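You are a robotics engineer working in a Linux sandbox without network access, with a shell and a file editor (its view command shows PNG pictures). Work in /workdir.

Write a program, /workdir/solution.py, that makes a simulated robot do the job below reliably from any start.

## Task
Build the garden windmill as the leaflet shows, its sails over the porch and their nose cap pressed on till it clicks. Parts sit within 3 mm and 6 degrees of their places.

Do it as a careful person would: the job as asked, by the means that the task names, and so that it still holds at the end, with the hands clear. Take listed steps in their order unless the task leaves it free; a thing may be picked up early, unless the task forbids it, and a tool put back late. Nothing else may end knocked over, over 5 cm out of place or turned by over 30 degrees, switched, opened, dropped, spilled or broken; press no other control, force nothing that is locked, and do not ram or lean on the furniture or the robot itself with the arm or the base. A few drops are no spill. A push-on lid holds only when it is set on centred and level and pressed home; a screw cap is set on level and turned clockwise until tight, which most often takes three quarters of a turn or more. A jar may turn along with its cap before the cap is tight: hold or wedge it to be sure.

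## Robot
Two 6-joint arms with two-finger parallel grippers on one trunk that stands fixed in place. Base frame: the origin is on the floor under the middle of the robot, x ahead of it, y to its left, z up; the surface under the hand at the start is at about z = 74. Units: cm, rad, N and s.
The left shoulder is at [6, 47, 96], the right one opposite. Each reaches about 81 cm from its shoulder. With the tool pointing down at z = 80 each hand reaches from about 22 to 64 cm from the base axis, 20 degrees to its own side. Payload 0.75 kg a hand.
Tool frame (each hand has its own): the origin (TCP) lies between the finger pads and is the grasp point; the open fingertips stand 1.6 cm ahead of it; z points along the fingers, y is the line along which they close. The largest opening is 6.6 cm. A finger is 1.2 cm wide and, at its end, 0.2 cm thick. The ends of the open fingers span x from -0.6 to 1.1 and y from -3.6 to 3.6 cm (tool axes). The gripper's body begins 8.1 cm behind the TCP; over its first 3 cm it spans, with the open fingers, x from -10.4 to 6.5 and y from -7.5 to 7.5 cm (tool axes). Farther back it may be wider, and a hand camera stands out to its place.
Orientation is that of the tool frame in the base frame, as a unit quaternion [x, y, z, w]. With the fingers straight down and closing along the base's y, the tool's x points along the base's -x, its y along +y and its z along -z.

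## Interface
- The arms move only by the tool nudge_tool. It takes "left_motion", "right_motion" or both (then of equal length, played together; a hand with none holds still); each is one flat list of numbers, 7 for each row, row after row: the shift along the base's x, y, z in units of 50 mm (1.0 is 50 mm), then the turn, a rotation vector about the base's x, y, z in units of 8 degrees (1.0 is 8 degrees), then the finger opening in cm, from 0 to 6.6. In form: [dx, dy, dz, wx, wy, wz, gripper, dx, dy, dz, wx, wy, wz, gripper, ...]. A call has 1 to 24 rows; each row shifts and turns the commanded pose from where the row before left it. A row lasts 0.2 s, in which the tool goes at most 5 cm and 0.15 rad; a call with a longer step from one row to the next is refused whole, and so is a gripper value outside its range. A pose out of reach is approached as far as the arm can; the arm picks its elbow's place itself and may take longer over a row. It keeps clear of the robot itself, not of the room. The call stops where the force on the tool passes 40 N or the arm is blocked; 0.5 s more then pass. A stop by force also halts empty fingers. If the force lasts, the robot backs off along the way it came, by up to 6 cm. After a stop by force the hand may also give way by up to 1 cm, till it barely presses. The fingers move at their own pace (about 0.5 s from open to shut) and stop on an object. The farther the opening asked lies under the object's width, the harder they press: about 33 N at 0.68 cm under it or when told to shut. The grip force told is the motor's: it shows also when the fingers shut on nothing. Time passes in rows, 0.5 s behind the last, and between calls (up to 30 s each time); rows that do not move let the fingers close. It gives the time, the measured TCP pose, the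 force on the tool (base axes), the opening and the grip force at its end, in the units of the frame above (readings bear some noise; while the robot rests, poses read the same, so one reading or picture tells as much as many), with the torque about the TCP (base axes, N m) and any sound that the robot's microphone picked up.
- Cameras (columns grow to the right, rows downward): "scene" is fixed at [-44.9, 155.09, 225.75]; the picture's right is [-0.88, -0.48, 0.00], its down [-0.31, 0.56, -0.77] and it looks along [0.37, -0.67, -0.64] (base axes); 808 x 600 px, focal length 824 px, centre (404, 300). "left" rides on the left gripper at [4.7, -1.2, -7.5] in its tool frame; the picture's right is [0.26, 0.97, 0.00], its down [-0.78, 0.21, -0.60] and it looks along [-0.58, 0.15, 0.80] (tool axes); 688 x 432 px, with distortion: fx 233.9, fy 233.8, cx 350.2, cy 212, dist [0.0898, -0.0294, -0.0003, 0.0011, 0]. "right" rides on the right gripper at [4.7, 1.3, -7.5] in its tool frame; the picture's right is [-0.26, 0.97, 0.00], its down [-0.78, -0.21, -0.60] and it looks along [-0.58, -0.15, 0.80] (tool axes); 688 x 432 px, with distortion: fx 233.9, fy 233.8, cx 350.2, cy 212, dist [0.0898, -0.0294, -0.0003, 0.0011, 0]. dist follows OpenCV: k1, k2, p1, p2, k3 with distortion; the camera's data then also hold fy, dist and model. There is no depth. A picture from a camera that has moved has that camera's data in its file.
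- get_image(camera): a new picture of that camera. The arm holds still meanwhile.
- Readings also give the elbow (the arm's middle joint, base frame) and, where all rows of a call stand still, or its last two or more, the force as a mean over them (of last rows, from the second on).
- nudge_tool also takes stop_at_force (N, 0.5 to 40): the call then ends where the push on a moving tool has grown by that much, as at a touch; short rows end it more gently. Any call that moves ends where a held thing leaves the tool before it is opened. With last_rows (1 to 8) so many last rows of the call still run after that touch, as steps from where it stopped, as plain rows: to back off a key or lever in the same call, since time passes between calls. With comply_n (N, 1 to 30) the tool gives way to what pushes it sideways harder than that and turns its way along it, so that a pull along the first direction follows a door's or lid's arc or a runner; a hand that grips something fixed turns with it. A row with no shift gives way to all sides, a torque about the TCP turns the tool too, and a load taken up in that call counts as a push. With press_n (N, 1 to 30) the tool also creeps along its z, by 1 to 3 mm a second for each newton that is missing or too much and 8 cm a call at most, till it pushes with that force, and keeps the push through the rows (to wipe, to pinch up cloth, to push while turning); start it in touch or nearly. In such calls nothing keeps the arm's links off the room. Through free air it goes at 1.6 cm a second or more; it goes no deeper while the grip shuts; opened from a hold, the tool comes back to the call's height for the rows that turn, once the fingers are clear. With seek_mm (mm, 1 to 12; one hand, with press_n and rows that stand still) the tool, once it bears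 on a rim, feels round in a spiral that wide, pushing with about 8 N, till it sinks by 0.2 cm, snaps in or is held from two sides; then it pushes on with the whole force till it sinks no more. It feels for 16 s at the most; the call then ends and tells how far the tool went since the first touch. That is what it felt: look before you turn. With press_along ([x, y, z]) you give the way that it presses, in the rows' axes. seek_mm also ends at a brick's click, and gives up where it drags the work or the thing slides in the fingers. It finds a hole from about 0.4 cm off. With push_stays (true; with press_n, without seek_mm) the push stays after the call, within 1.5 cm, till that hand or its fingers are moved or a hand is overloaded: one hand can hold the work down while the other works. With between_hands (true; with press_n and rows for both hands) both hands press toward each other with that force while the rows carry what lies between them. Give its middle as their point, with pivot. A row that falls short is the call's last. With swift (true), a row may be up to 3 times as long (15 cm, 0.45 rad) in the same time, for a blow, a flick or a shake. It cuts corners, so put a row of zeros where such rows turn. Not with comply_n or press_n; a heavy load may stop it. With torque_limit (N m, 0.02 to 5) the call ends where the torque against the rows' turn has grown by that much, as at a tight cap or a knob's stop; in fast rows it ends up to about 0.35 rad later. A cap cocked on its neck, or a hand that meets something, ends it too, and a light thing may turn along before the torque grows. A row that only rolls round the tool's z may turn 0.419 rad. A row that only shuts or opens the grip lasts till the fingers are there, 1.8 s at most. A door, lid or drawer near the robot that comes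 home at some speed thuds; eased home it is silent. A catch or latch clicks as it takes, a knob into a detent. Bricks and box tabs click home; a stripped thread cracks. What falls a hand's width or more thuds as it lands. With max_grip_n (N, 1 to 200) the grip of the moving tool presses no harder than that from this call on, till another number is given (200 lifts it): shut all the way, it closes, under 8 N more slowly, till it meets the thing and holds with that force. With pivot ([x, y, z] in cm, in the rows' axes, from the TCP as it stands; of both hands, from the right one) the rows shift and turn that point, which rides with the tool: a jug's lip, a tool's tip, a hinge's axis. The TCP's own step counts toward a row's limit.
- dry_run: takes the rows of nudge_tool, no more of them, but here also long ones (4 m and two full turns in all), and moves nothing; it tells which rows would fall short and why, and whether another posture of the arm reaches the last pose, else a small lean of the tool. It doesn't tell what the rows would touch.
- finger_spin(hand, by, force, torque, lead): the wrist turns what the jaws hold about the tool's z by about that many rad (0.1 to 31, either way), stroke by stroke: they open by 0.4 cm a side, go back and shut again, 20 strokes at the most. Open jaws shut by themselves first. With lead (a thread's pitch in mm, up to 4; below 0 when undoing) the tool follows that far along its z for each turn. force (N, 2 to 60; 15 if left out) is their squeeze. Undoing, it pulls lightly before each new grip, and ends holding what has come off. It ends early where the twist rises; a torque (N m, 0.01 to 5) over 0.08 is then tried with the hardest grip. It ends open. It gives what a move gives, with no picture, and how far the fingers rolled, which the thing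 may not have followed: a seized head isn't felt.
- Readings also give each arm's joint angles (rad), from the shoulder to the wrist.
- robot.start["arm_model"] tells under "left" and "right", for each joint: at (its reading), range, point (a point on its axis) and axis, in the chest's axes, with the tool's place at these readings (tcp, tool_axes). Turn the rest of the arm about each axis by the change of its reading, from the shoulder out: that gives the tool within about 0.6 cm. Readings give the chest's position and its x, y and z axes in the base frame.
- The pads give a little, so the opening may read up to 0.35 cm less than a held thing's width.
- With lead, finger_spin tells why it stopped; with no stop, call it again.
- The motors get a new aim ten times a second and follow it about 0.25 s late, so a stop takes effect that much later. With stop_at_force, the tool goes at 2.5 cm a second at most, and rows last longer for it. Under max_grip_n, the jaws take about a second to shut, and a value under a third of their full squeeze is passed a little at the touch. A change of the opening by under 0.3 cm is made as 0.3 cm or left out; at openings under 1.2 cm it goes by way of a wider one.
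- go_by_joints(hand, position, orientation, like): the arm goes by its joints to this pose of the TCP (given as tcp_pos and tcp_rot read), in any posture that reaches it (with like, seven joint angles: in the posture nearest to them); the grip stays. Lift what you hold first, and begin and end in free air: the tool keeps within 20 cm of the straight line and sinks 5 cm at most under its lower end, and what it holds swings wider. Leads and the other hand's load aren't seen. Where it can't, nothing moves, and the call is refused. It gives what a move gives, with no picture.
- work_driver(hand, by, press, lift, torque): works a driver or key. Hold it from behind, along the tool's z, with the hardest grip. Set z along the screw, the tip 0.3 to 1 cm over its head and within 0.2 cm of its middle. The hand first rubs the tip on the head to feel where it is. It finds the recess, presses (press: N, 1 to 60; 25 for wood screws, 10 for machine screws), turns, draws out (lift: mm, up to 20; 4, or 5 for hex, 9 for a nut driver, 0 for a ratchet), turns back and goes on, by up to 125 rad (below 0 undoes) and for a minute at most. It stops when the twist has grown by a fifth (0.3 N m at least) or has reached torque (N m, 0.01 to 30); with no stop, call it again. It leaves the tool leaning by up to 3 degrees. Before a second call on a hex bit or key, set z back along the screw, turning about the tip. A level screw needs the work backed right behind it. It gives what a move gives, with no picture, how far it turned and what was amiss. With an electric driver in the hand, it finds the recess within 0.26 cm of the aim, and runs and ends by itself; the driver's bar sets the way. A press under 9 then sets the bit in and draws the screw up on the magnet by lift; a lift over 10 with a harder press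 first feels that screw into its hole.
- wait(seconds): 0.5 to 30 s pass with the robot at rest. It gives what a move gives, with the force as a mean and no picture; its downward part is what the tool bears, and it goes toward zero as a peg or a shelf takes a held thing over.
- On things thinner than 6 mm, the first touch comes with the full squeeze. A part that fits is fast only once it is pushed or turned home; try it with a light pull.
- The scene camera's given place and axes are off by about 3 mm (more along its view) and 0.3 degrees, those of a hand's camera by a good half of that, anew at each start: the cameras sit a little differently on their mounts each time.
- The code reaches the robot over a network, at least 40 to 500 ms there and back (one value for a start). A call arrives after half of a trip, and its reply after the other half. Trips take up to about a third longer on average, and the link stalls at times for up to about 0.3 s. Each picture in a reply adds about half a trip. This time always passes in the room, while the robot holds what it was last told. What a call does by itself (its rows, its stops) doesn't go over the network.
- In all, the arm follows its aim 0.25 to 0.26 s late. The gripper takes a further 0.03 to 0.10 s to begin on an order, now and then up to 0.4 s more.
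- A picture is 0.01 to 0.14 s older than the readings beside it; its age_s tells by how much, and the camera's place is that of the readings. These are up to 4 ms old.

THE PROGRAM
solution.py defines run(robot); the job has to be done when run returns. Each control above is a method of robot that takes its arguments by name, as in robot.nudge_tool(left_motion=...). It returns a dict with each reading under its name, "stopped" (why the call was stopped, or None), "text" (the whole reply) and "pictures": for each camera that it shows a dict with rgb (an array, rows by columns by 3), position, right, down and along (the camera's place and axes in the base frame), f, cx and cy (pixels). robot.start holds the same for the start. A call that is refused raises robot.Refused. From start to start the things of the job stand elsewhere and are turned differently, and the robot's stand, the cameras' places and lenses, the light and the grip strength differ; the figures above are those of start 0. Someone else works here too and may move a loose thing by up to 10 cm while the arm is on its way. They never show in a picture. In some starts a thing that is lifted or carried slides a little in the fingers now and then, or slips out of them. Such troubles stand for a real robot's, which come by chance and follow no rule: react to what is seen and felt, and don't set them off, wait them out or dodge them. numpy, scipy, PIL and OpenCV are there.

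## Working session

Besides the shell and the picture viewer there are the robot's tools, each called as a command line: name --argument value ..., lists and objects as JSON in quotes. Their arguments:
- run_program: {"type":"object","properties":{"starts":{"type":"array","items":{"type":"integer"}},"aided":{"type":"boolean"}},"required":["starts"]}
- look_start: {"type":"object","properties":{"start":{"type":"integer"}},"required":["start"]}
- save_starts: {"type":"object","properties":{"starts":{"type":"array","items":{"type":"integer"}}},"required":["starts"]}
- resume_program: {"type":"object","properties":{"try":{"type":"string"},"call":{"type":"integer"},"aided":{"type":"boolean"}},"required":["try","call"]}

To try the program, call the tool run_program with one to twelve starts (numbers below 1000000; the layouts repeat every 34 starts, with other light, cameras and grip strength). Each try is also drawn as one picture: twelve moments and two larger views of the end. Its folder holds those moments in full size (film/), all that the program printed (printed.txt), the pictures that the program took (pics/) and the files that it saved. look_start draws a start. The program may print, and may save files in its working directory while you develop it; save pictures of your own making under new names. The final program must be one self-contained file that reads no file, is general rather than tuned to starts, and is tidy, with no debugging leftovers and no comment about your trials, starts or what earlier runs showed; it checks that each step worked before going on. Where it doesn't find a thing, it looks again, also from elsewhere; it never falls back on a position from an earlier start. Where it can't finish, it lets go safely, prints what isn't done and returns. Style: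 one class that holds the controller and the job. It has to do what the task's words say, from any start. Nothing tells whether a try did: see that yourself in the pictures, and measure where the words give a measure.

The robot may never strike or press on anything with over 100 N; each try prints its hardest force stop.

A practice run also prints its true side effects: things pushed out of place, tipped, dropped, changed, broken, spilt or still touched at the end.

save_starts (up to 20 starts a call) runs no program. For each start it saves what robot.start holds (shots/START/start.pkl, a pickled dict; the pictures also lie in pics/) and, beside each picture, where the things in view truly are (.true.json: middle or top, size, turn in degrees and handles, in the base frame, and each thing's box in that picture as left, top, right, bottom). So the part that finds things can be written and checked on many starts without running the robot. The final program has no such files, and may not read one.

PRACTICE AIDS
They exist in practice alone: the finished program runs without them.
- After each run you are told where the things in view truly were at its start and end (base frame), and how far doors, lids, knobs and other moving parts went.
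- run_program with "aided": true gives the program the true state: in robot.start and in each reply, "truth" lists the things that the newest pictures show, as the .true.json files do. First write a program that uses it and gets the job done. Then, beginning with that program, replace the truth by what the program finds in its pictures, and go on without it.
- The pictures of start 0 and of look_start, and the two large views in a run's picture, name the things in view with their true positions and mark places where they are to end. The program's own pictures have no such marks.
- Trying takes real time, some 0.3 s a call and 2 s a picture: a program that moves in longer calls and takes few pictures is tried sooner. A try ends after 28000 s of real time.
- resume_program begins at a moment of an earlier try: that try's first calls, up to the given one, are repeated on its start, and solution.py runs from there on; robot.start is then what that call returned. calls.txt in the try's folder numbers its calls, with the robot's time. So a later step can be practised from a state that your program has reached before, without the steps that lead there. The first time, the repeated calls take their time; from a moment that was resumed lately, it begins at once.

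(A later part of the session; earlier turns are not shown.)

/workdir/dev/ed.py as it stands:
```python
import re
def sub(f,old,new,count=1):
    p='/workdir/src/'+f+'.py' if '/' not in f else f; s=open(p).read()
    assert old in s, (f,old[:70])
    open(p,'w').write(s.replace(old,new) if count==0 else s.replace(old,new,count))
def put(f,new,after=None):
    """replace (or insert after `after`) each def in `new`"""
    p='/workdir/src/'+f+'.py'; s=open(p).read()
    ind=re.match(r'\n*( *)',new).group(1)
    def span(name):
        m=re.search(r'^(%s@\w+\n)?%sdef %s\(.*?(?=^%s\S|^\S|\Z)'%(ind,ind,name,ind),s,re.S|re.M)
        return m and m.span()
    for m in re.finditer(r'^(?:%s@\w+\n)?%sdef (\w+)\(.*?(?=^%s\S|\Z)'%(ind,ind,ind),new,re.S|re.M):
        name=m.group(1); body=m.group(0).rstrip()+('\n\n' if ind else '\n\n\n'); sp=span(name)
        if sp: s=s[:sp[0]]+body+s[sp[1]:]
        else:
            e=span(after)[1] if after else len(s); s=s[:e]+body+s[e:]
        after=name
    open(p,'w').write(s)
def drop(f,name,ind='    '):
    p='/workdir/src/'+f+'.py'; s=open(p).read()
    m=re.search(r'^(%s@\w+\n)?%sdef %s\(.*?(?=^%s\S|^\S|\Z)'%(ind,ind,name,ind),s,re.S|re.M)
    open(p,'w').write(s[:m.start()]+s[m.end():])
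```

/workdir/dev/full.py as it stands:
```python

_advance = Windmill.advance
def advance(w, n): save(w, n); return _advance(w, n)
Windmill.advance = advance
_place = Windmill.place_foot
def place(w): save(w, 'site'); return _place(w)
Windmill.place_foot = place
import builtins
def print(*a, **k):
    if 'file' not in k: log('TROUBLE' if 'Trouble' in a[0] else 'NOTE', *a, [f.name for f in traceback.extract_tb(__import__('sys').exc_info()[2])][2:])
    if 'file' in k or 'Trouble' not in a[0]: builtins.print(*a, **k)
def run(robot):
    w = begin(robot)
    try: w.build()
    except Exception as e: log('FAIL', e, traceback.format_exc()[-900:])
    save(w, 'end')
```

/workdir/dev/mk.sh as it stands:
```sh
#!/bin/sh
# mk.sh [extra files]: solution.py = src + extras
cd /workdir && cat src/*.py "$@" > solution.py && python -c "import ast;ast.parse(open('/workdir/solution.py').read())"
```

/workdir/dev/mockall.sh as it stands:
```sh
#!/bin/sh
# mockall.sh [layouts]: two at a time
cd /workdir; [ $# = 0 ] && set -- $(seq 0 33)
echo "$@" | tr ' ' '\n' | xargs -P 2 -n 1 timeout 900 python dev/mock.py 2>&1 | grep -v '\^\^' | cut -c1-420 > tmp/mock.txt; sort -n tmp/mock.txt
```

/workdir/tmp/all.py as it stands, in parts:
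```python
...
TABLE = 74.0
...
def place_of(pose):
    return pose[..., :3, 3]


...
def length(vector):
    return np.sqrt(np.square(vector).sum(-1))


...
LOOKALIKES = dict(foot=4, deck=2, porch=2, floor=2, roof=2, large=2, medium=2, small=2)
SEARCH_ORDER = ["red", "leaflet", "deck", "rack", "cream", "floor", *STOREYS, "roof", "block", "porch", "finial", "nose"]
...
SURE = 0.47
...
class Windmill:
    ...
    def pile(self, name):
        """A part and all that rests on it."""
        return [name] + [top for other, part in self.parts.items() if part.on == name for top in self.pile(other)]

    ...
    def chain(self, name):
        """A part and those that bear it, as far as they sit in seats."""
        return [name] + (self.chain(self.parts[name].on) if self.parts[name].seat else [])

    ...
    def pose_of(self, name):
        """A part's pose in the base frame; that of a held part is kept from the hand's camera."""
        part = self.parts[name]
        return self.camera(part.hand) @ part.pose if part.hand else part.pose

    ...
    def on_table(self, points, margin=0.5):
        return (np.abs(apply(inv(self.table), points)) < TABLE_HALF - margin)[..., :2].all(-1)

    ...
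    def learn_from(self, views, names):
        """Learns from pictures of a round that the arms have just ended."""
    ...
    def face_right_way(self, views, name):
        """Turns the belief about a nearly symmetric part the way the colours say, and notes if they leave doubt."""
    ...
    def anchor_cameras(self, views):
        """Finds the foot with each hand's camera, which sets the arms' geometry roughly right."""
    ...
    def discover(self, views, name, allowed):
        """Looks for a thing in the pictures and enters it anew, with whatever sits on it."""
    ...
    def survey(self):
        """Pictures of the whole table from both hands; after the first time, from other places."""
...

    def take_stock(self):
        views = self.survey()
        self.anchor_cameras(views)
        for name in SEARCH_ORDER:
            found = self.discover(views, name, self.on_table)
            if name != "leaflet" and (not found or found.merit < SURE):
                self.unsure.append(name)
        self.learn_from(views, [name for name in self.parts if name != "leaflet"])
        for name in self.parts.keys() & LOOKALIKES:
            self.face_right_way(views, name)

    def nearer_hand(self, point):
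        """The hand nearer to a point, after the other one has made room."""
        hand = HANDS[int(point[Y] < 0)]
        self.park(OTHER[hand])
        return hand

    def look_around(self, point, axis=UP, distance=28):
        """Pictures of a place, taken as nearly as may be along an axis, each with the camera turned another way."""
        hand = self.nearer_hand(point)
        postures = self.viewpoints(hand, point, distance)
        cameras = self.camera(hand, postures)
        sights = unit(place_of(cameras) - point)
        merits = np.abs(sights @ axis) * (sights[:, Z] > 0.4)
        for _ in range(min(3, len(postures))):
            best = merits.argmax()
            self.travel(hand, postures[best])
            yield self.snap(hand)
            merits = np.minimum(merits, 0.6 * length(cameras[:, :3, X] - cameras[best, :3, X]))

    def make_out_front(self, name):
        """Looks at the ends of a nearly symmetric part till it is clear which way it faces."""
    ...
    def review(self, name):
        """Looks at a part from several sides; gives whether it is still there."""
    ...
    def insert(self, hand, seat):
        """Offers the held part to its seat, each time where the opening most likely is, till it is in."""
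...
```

View /workdir/tmp/a.png

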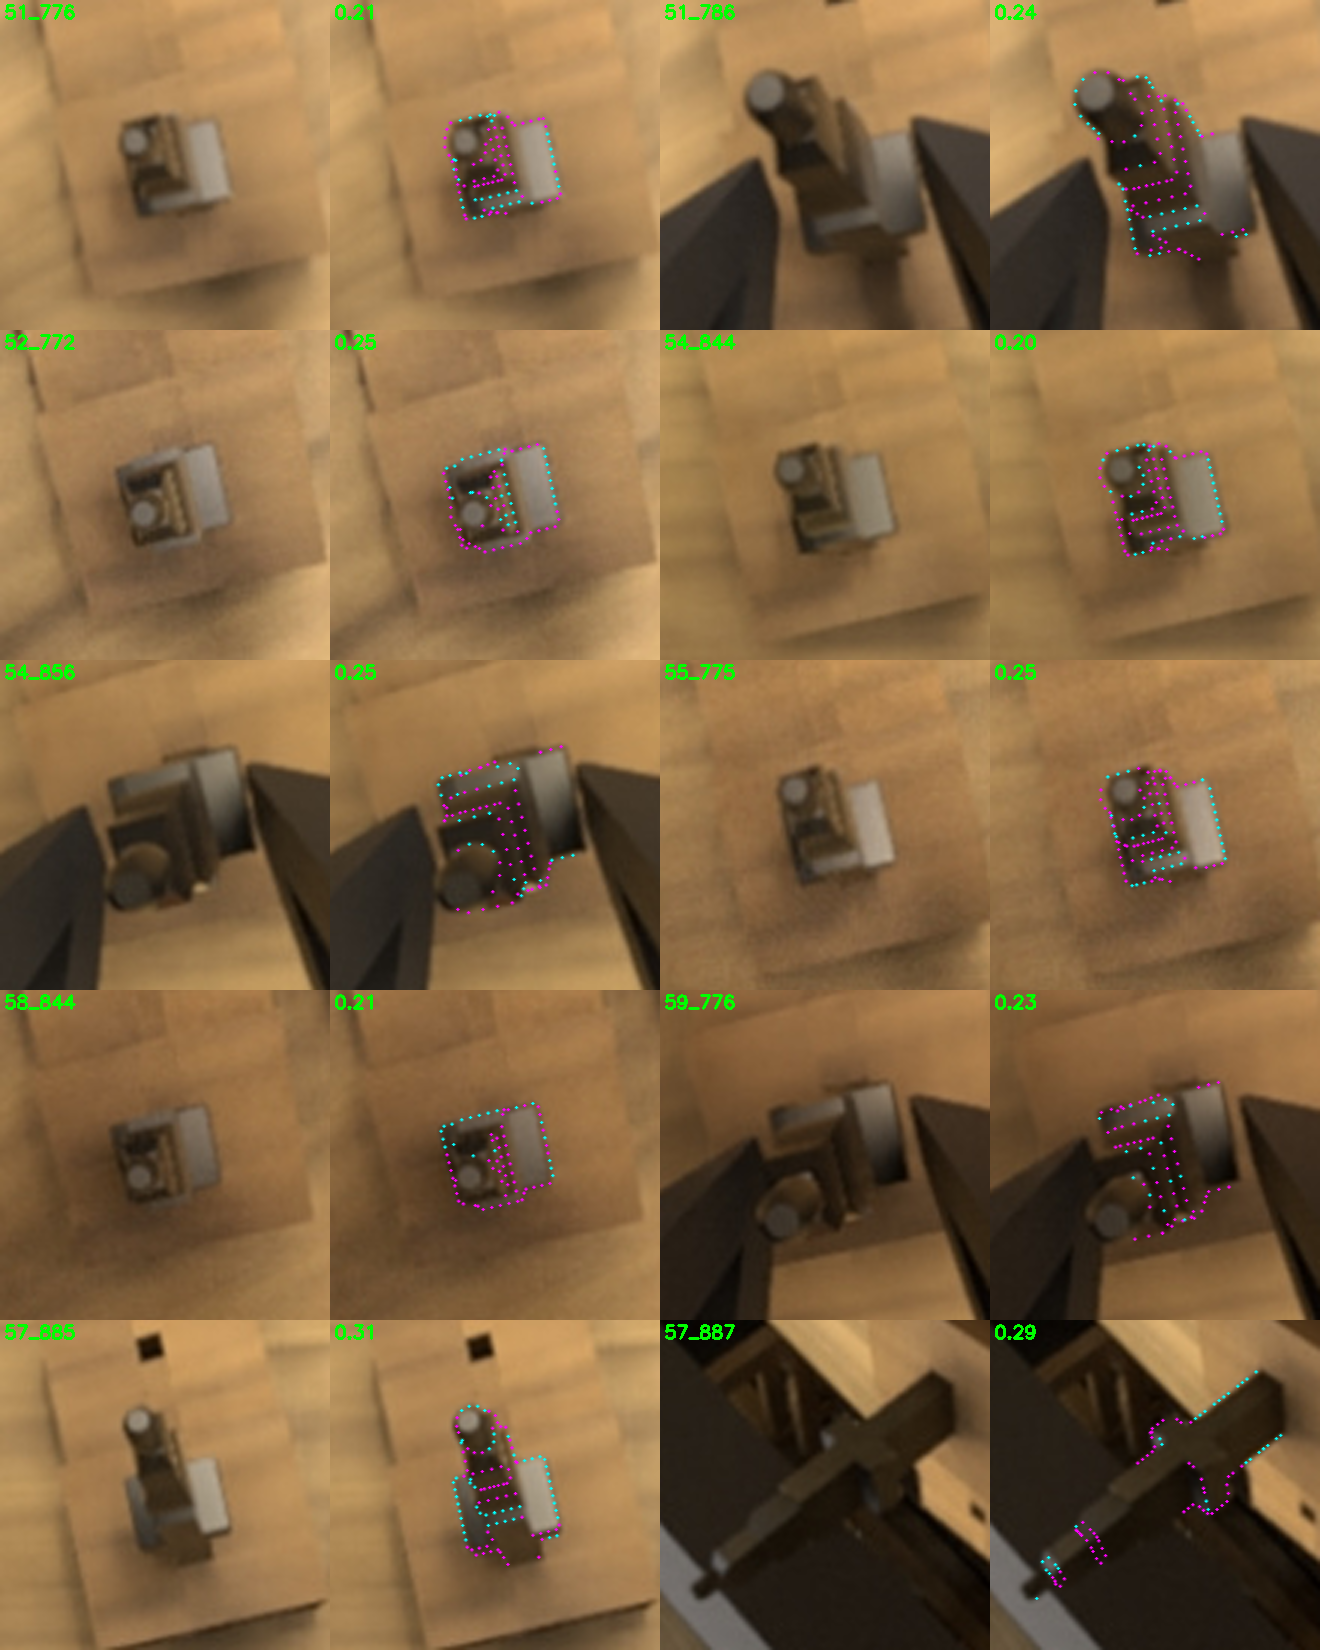

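```bash
cd /workdir && dev/mk.sh dev/debug.py dev/full.py && (cd dev && timeout 500 python det.py 2>&1 | cut -c1-150 | tail -40) 
```

```text
10 8.6 ['shaft [-0.3  0.5  0. ] 89']
18 7.9 ['porch [ 0.2 -0.4  0. ] -180']
28 8.3 ['lying']
red      [0.7  0.36 0.53] worst [ 0.59  0.29  0.45 33.  ] [ 0.63  0.34  0.46 25.  ] false [0.32 0.05 0.3  2.  ] [0.39 0.13 0.32 8.  ]
leaflet  [0.99 0.43 0.78] worst [ 0.7   0.41  0.5  28.  ] [ 0.72  0.34  0.55 16.  ] false [ 1.05  0.46  0.82 15.  ] [ 1.06  0.44  0.84 32.  ]
deck     [0.55 0.31 0.41] worst [0.45 0.28 0.31 7.  ] [ 0.47  0.24  0.35 28.  ] false [0. 0. 0. 0.] [ 0.15  0.24  0.04 23.  ]
rack     [0.72 0.39 0.53] worst [ 0.57  0.23  0.46 24.  ] [0.63 0.32 0.46 0.  ] false [0.39 0.19 0.29 8.  ] [0.43 0.18 0.34 9.  ]
cream    [0.83 0.38 0.65] worst [ 0.75  0.35  0.57 25.  ] [ 0.77  0.3   0.62 28.  ] false [0.4  0.15 0.32 0.  ] [0.42 0.23 0.31 6.  ]
floor    [0.65 0.24 0.52] worst [ 0.53  0.17  0.45 25.  ] [ 0.56  0.2   0.46 24.  ] false [ 0.17  0.06  0.14 31.  ] [0.2  0.06 0.17 0.  ]
large    [0.73 0.25 0.61] worst [ 0.6   0.2   0.51 12.  ] [ 0.63  0.24  0.51 25.  ] false [ 0.39  0.14  0.32 18.  ] [ 0.41  0.17  0.33 33.  ]
medium   [0.75 0.24 0.61] worst [0.63 0.18 0.54 7.  ] [0.65 0.21 0.55 0.  ] false [0.42 0.22 0.31 3.  ] [0.43 0.25 0.3  5.  ]
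small    [0.73 0.25 0.59] worst [ 0.61  0.23  0.5  24.  ] [0.63 0.22 0.51 0.  ] false [0.26 0.18 0.17 9.  ] [0.28 0.23 0.17 8.  ]
roof     [0.8  0.46 0.56] worst [ 0.71  0.43  0.5  26.  ] [0.72 0.39 0.52 6.  ] false [ 0.32  0.3   0.17 10.  ] [ 0.32  0.31  0.17 18.  ]
block    [0.57 0.22 0.47] worst [ 0.33  0.24  0.22 10.  ] [ 0.47  0.19  0.37 23.  ] false [ 0.18  0.09  0.13 16.  ] [ 0.2   0.13  0.13 24.  ]
porch    [0.63 0.29 0.48] worst [0.35 0.14 0.28 0.  ] [0.42 0.16 0.34 6.  ] false [ 0.21  0.07  0.17 12.  ] [ 0.26  0.12  0.2  31.  ]
finial   [0.58 0.33 0.42] worst [0.37 0.14 0.3  6.  ] [0.39 0.2  0.29 3.  ] false [0. 0. 0. 0.] [ 0.12  0.02  0.11 16.  ]
nose     [0.63 0.31 0.47] worst [0.35 0.04 0.33 0.  ] [ 0.49  0.21  0.39 29.  ] false [0. 0. 0. 0.] [ 0.04  0.07  0.   16.  ]
foot [(0, 3), (1, 0), (1, 1)] deck [(1, 0), (1, 1), (1, 2)] porch [(0, 0), (0, 1), (0, 2)] floor [(1, 0), (1, 1), (1, 2)] roof [(0, 9), (0, 11), (0, 1
```

```bash
cd /workdir && timeout 570 dev/mockall.sh 26 27 28 29 30 31 32 33 0 1 23 24
```

```text
0 calls 916 56s carries 24 slides 3 missing [] [] 0
1 calls 990 51s carries 25 slides 4 missing [] [] 0
23 calls 902 66s carries 22 slides 4 missing [] [] 0
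24 calls 950 34s carries 25 slides 3 missing [] [] 0
26 calls 905 32s carries 22 slides 4 missing [] [] 0
27 calls 919 38s carries 23 slides 3 missing [] [] 0
28 calls 851 45s carries 23 slides 1 missing [] [] 0
29 calls 851 53s carries 23 slides 1 missing [] [] 0
30 calls 880 54s carries 22 slides 3 missing [] [] 0
31 calls 1018 49s carries 26 slides 4 missing [] [] 0
32 calls 927 38s carries 24 slides 3 missing [] [] 0
33 calls 835 59s carries 21 slides 3 missing [] [] 0
```

```bash
cd /workdir && cat dev/det.py
```

```text
from lib import *
from multiprocessing import Pool
args=[a for a in sys.argv[1:] if a.isdigit()]; show=[a for a in sys.argv[1:] if not a.isdigit()]
def one(s):
    t=time.time(); r=Fake(s); w=Windmill(r); views=[w.snap(h) for i in range(6) for h in HANDS]; M={}; C={}; cur=['foot']
    def trace(*a):
        if a[0]=='cand':
            C.setdefault(cur[0],[]).append(np.hstack(a[2:]))
            if cur[0] in show: print('  ',s,cur[0],np.hstack(a[2:]))
    w.trace=trace
    w.anchor_cameras(views); bad=[]
    for n in SEARCH_ORDER:
        cur[0]=n; f=w.discover(views,n,w.on_table)
        if not f: bad.append('no '+n)
        else:
            M[n]=(f.merit,f.score,f.quality,s)
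            o=[(c[4]+.5*c[3],c[3],c[4],s) for c in C[n] if length(c[:2]-place_of(f.pose)[:2])>4]
            if o: M['false '+n]=max(o)
    w.learn_from(views,[n for n in w.parts if n!='leaflet'])
    for n,k in LOOKALIKES.items():
        if n in w.parts: w.face_right_way(views,n); M['flip '+n]=(1-w.reversible[n],0,0,s)
    for n,p in r.truth.items():
        if n in w.parts:
            d=place_of(w.pose_of(n))-place_of(p); a=wrap(yaw_of(w.pose_of(n))-yaw_of(p),2*np.pi/MODELS[n].turns)/DEG
            if length(d)>1.9 or (abs(a)>4 and MODELS[n].turns<9): bad.append(f'{n} {d.round(1)} {a:.0f}')
    T=np.array([x['centre'] for c in ('scene','left','right') for x in (lambda t:t if isinstance(t,list) else t['things'])(json.load(open(f'/workdir/shots/{s}/pics/000_{c}.true.json'))) if 'rail' in x['name']])
    B=np.array([place_of(w.pose_of(n)) for n in RAILINGS])+place_of(r.truth['foot']-w.pose_of('foot'))
    e=length(T[:,None,:2]-B[:,:2]).min(1).max()
    if e>.6: bad.append('rack off %.1f'%e)
    if 'finial' in w.parts and w.pose_of('finial')[Z,Z]<.5: bad.append('lying')
    if bad: print(s,round(time.time()-t,1),bad,flush=True)
    return s,({n:(w.pose_of(n),w.parts[n].on) for n in w.parts},w.table),M,[overlay(w,views[k],1,label=str(s))[:340] for k in (2,3,9)] if args else []
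res=Pool(2).map(one,list(map(int,args)) or range(34),1)
if not args:
    pickle.dump({r[0]:r[1] for r in res},open('/workdir/tmp/layouts.pkl','wb'))
    for n in SEARCH_ORDER:
        m=np.array(sorted(r[2][n] for r in res if n in r[2])); f=np.array(sorted(r[2].get('false '+n,(0,0,0,0)) for r in res))
        print('%-8s'%n,np.median(m,0)[:3],'worst',*m[:2],'false',*f[-2:])
    for n in LOOKALIKES: print(n,[(round(x[0]),x[3]) for x in sorted(r[2]['flip '+n] for r in res if 'flip '+n in r[2])[:3]],end=' ')
else: sheet(sum([r[3] for r in res],[]),3,(660,330))
```

```bash
cd /workdir/dev && sed -i "s/bad.append(f'{n} {d.round(1)} {a:.0f}')/bad.append(f'{n} {d.round(1)} {a:.0f} rev={w.reversible.get(n)}')/" det.py && python det.py 18 10 block | cut -c1-150
```

```text
   10 block [ 23.43 -53.57 -32.07   0.24   0.22   1.  ]
   10 block [102.78   9.47  30.64   0.1    0.03   1.  ]
   10 block [ 85.49 -36.97 133.77   0.11   0.03   1.  ]
   10 block [  82.91  -37.   -112.44    0.1     0.07    1.  ]
   10 block [ 84.53 -36.98 -95.29   0.09   0.1    1.  ]
   10 block [103.33  13.47  48.67   0.09   0.03   1.  ]
   10 block [ 70.86 -83.53 -14.57   0.06   0.02   1.  ]
   10 block [ 81.8  -80.84 -22.86   0.09   0.12   1.  ]
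   10 block [ 84.79 -63.9   -6.85   0.05   0.15   1.  ]
10 9.8 ['shaft [-0.3  0.5  0. ] 89 rev=None']
   18 block [ 53.14 -49.86 -95.7    0.27   0.58   1.  ]
   18 block [ 86.32  61.32 148.31   0.04   0.04   1.  ]
   18 block [100.13 -13.82 124.88   0.05   0.04   1.  ]
   18 block [85.36 28.17  9.15  0.04  0.04  1.  ]
18 9.9 ['porch [ 0.2 -0.4  0. ] -180 rev=True']
```

View /workdir/tmp/a.png

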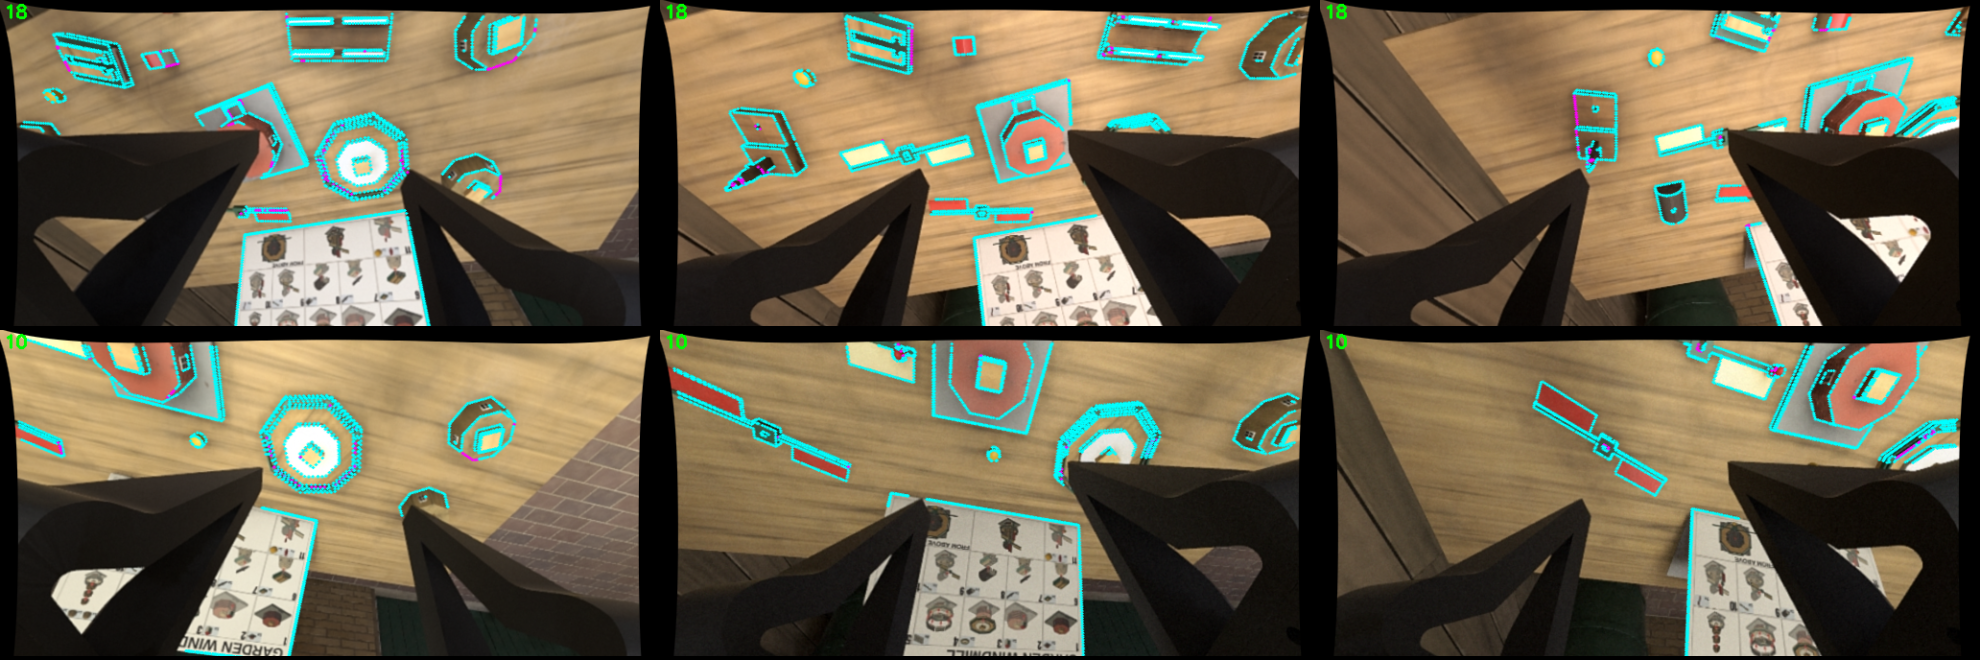

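```bash
cd /workdir && python - <<'E'
import sys; sys.path.insert(0,'/workdir/dev')
from ed import *
put('h_job','''
    def take_stock(self):
        views = self.survey()
        self.anchor_cameras(views)
        for name in SEARCH_ORDER:
            found = self.discover(views, name, self.on_table)
            if name != "leaflet" and (not found or found.merit < SURE):
                self.unsure.append(name)
        self.learn_from(views, [name for name in self.parts if name != "leaflet"])
        for name in self.parts.keys() & LOOKALIKES:
            self.face_right_way(views, name)
        self.unsure = [name for name in self.unsure if name not in self.parts or not self.search_near(name)]

    def search_near(self, name):
        """Looks for a part afresh round the place where it should be."""
        last = np.r_[place_of(self.pose_of(name))[:2], TABLE]
        return self.discover(list(self.look_around(last)), name, lambda points: self.on_table(points) & (length(points - last) < 25))

    def find(self, name):
        """Looks for a part where it should be, then round that place, then all over the table."""
        if name in self.parts:
            if self.review(name):
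                return
            base = self.chain(name)[-1]
            name = base if base != name and not self.review(base) else name
            self.unsure += [other for other in self.pile(name)[1:] if not self.parts[other].seat]
            if self.search_near(name):
                return
        if not self.discover(self.survey(), name, self.on_table):
            raise RuntimeError(f"the {name} is nowhere to be seen")
''')
E
dev/mk.sh dev/debug.py dev/full.py && dev/mockall.sh 2 3
```

```text
2 calls 884 39s carries 22 slides 3 missing [] [] 0
3 calls 955 45s carries 25 slides 3 missing [] [] 0
```

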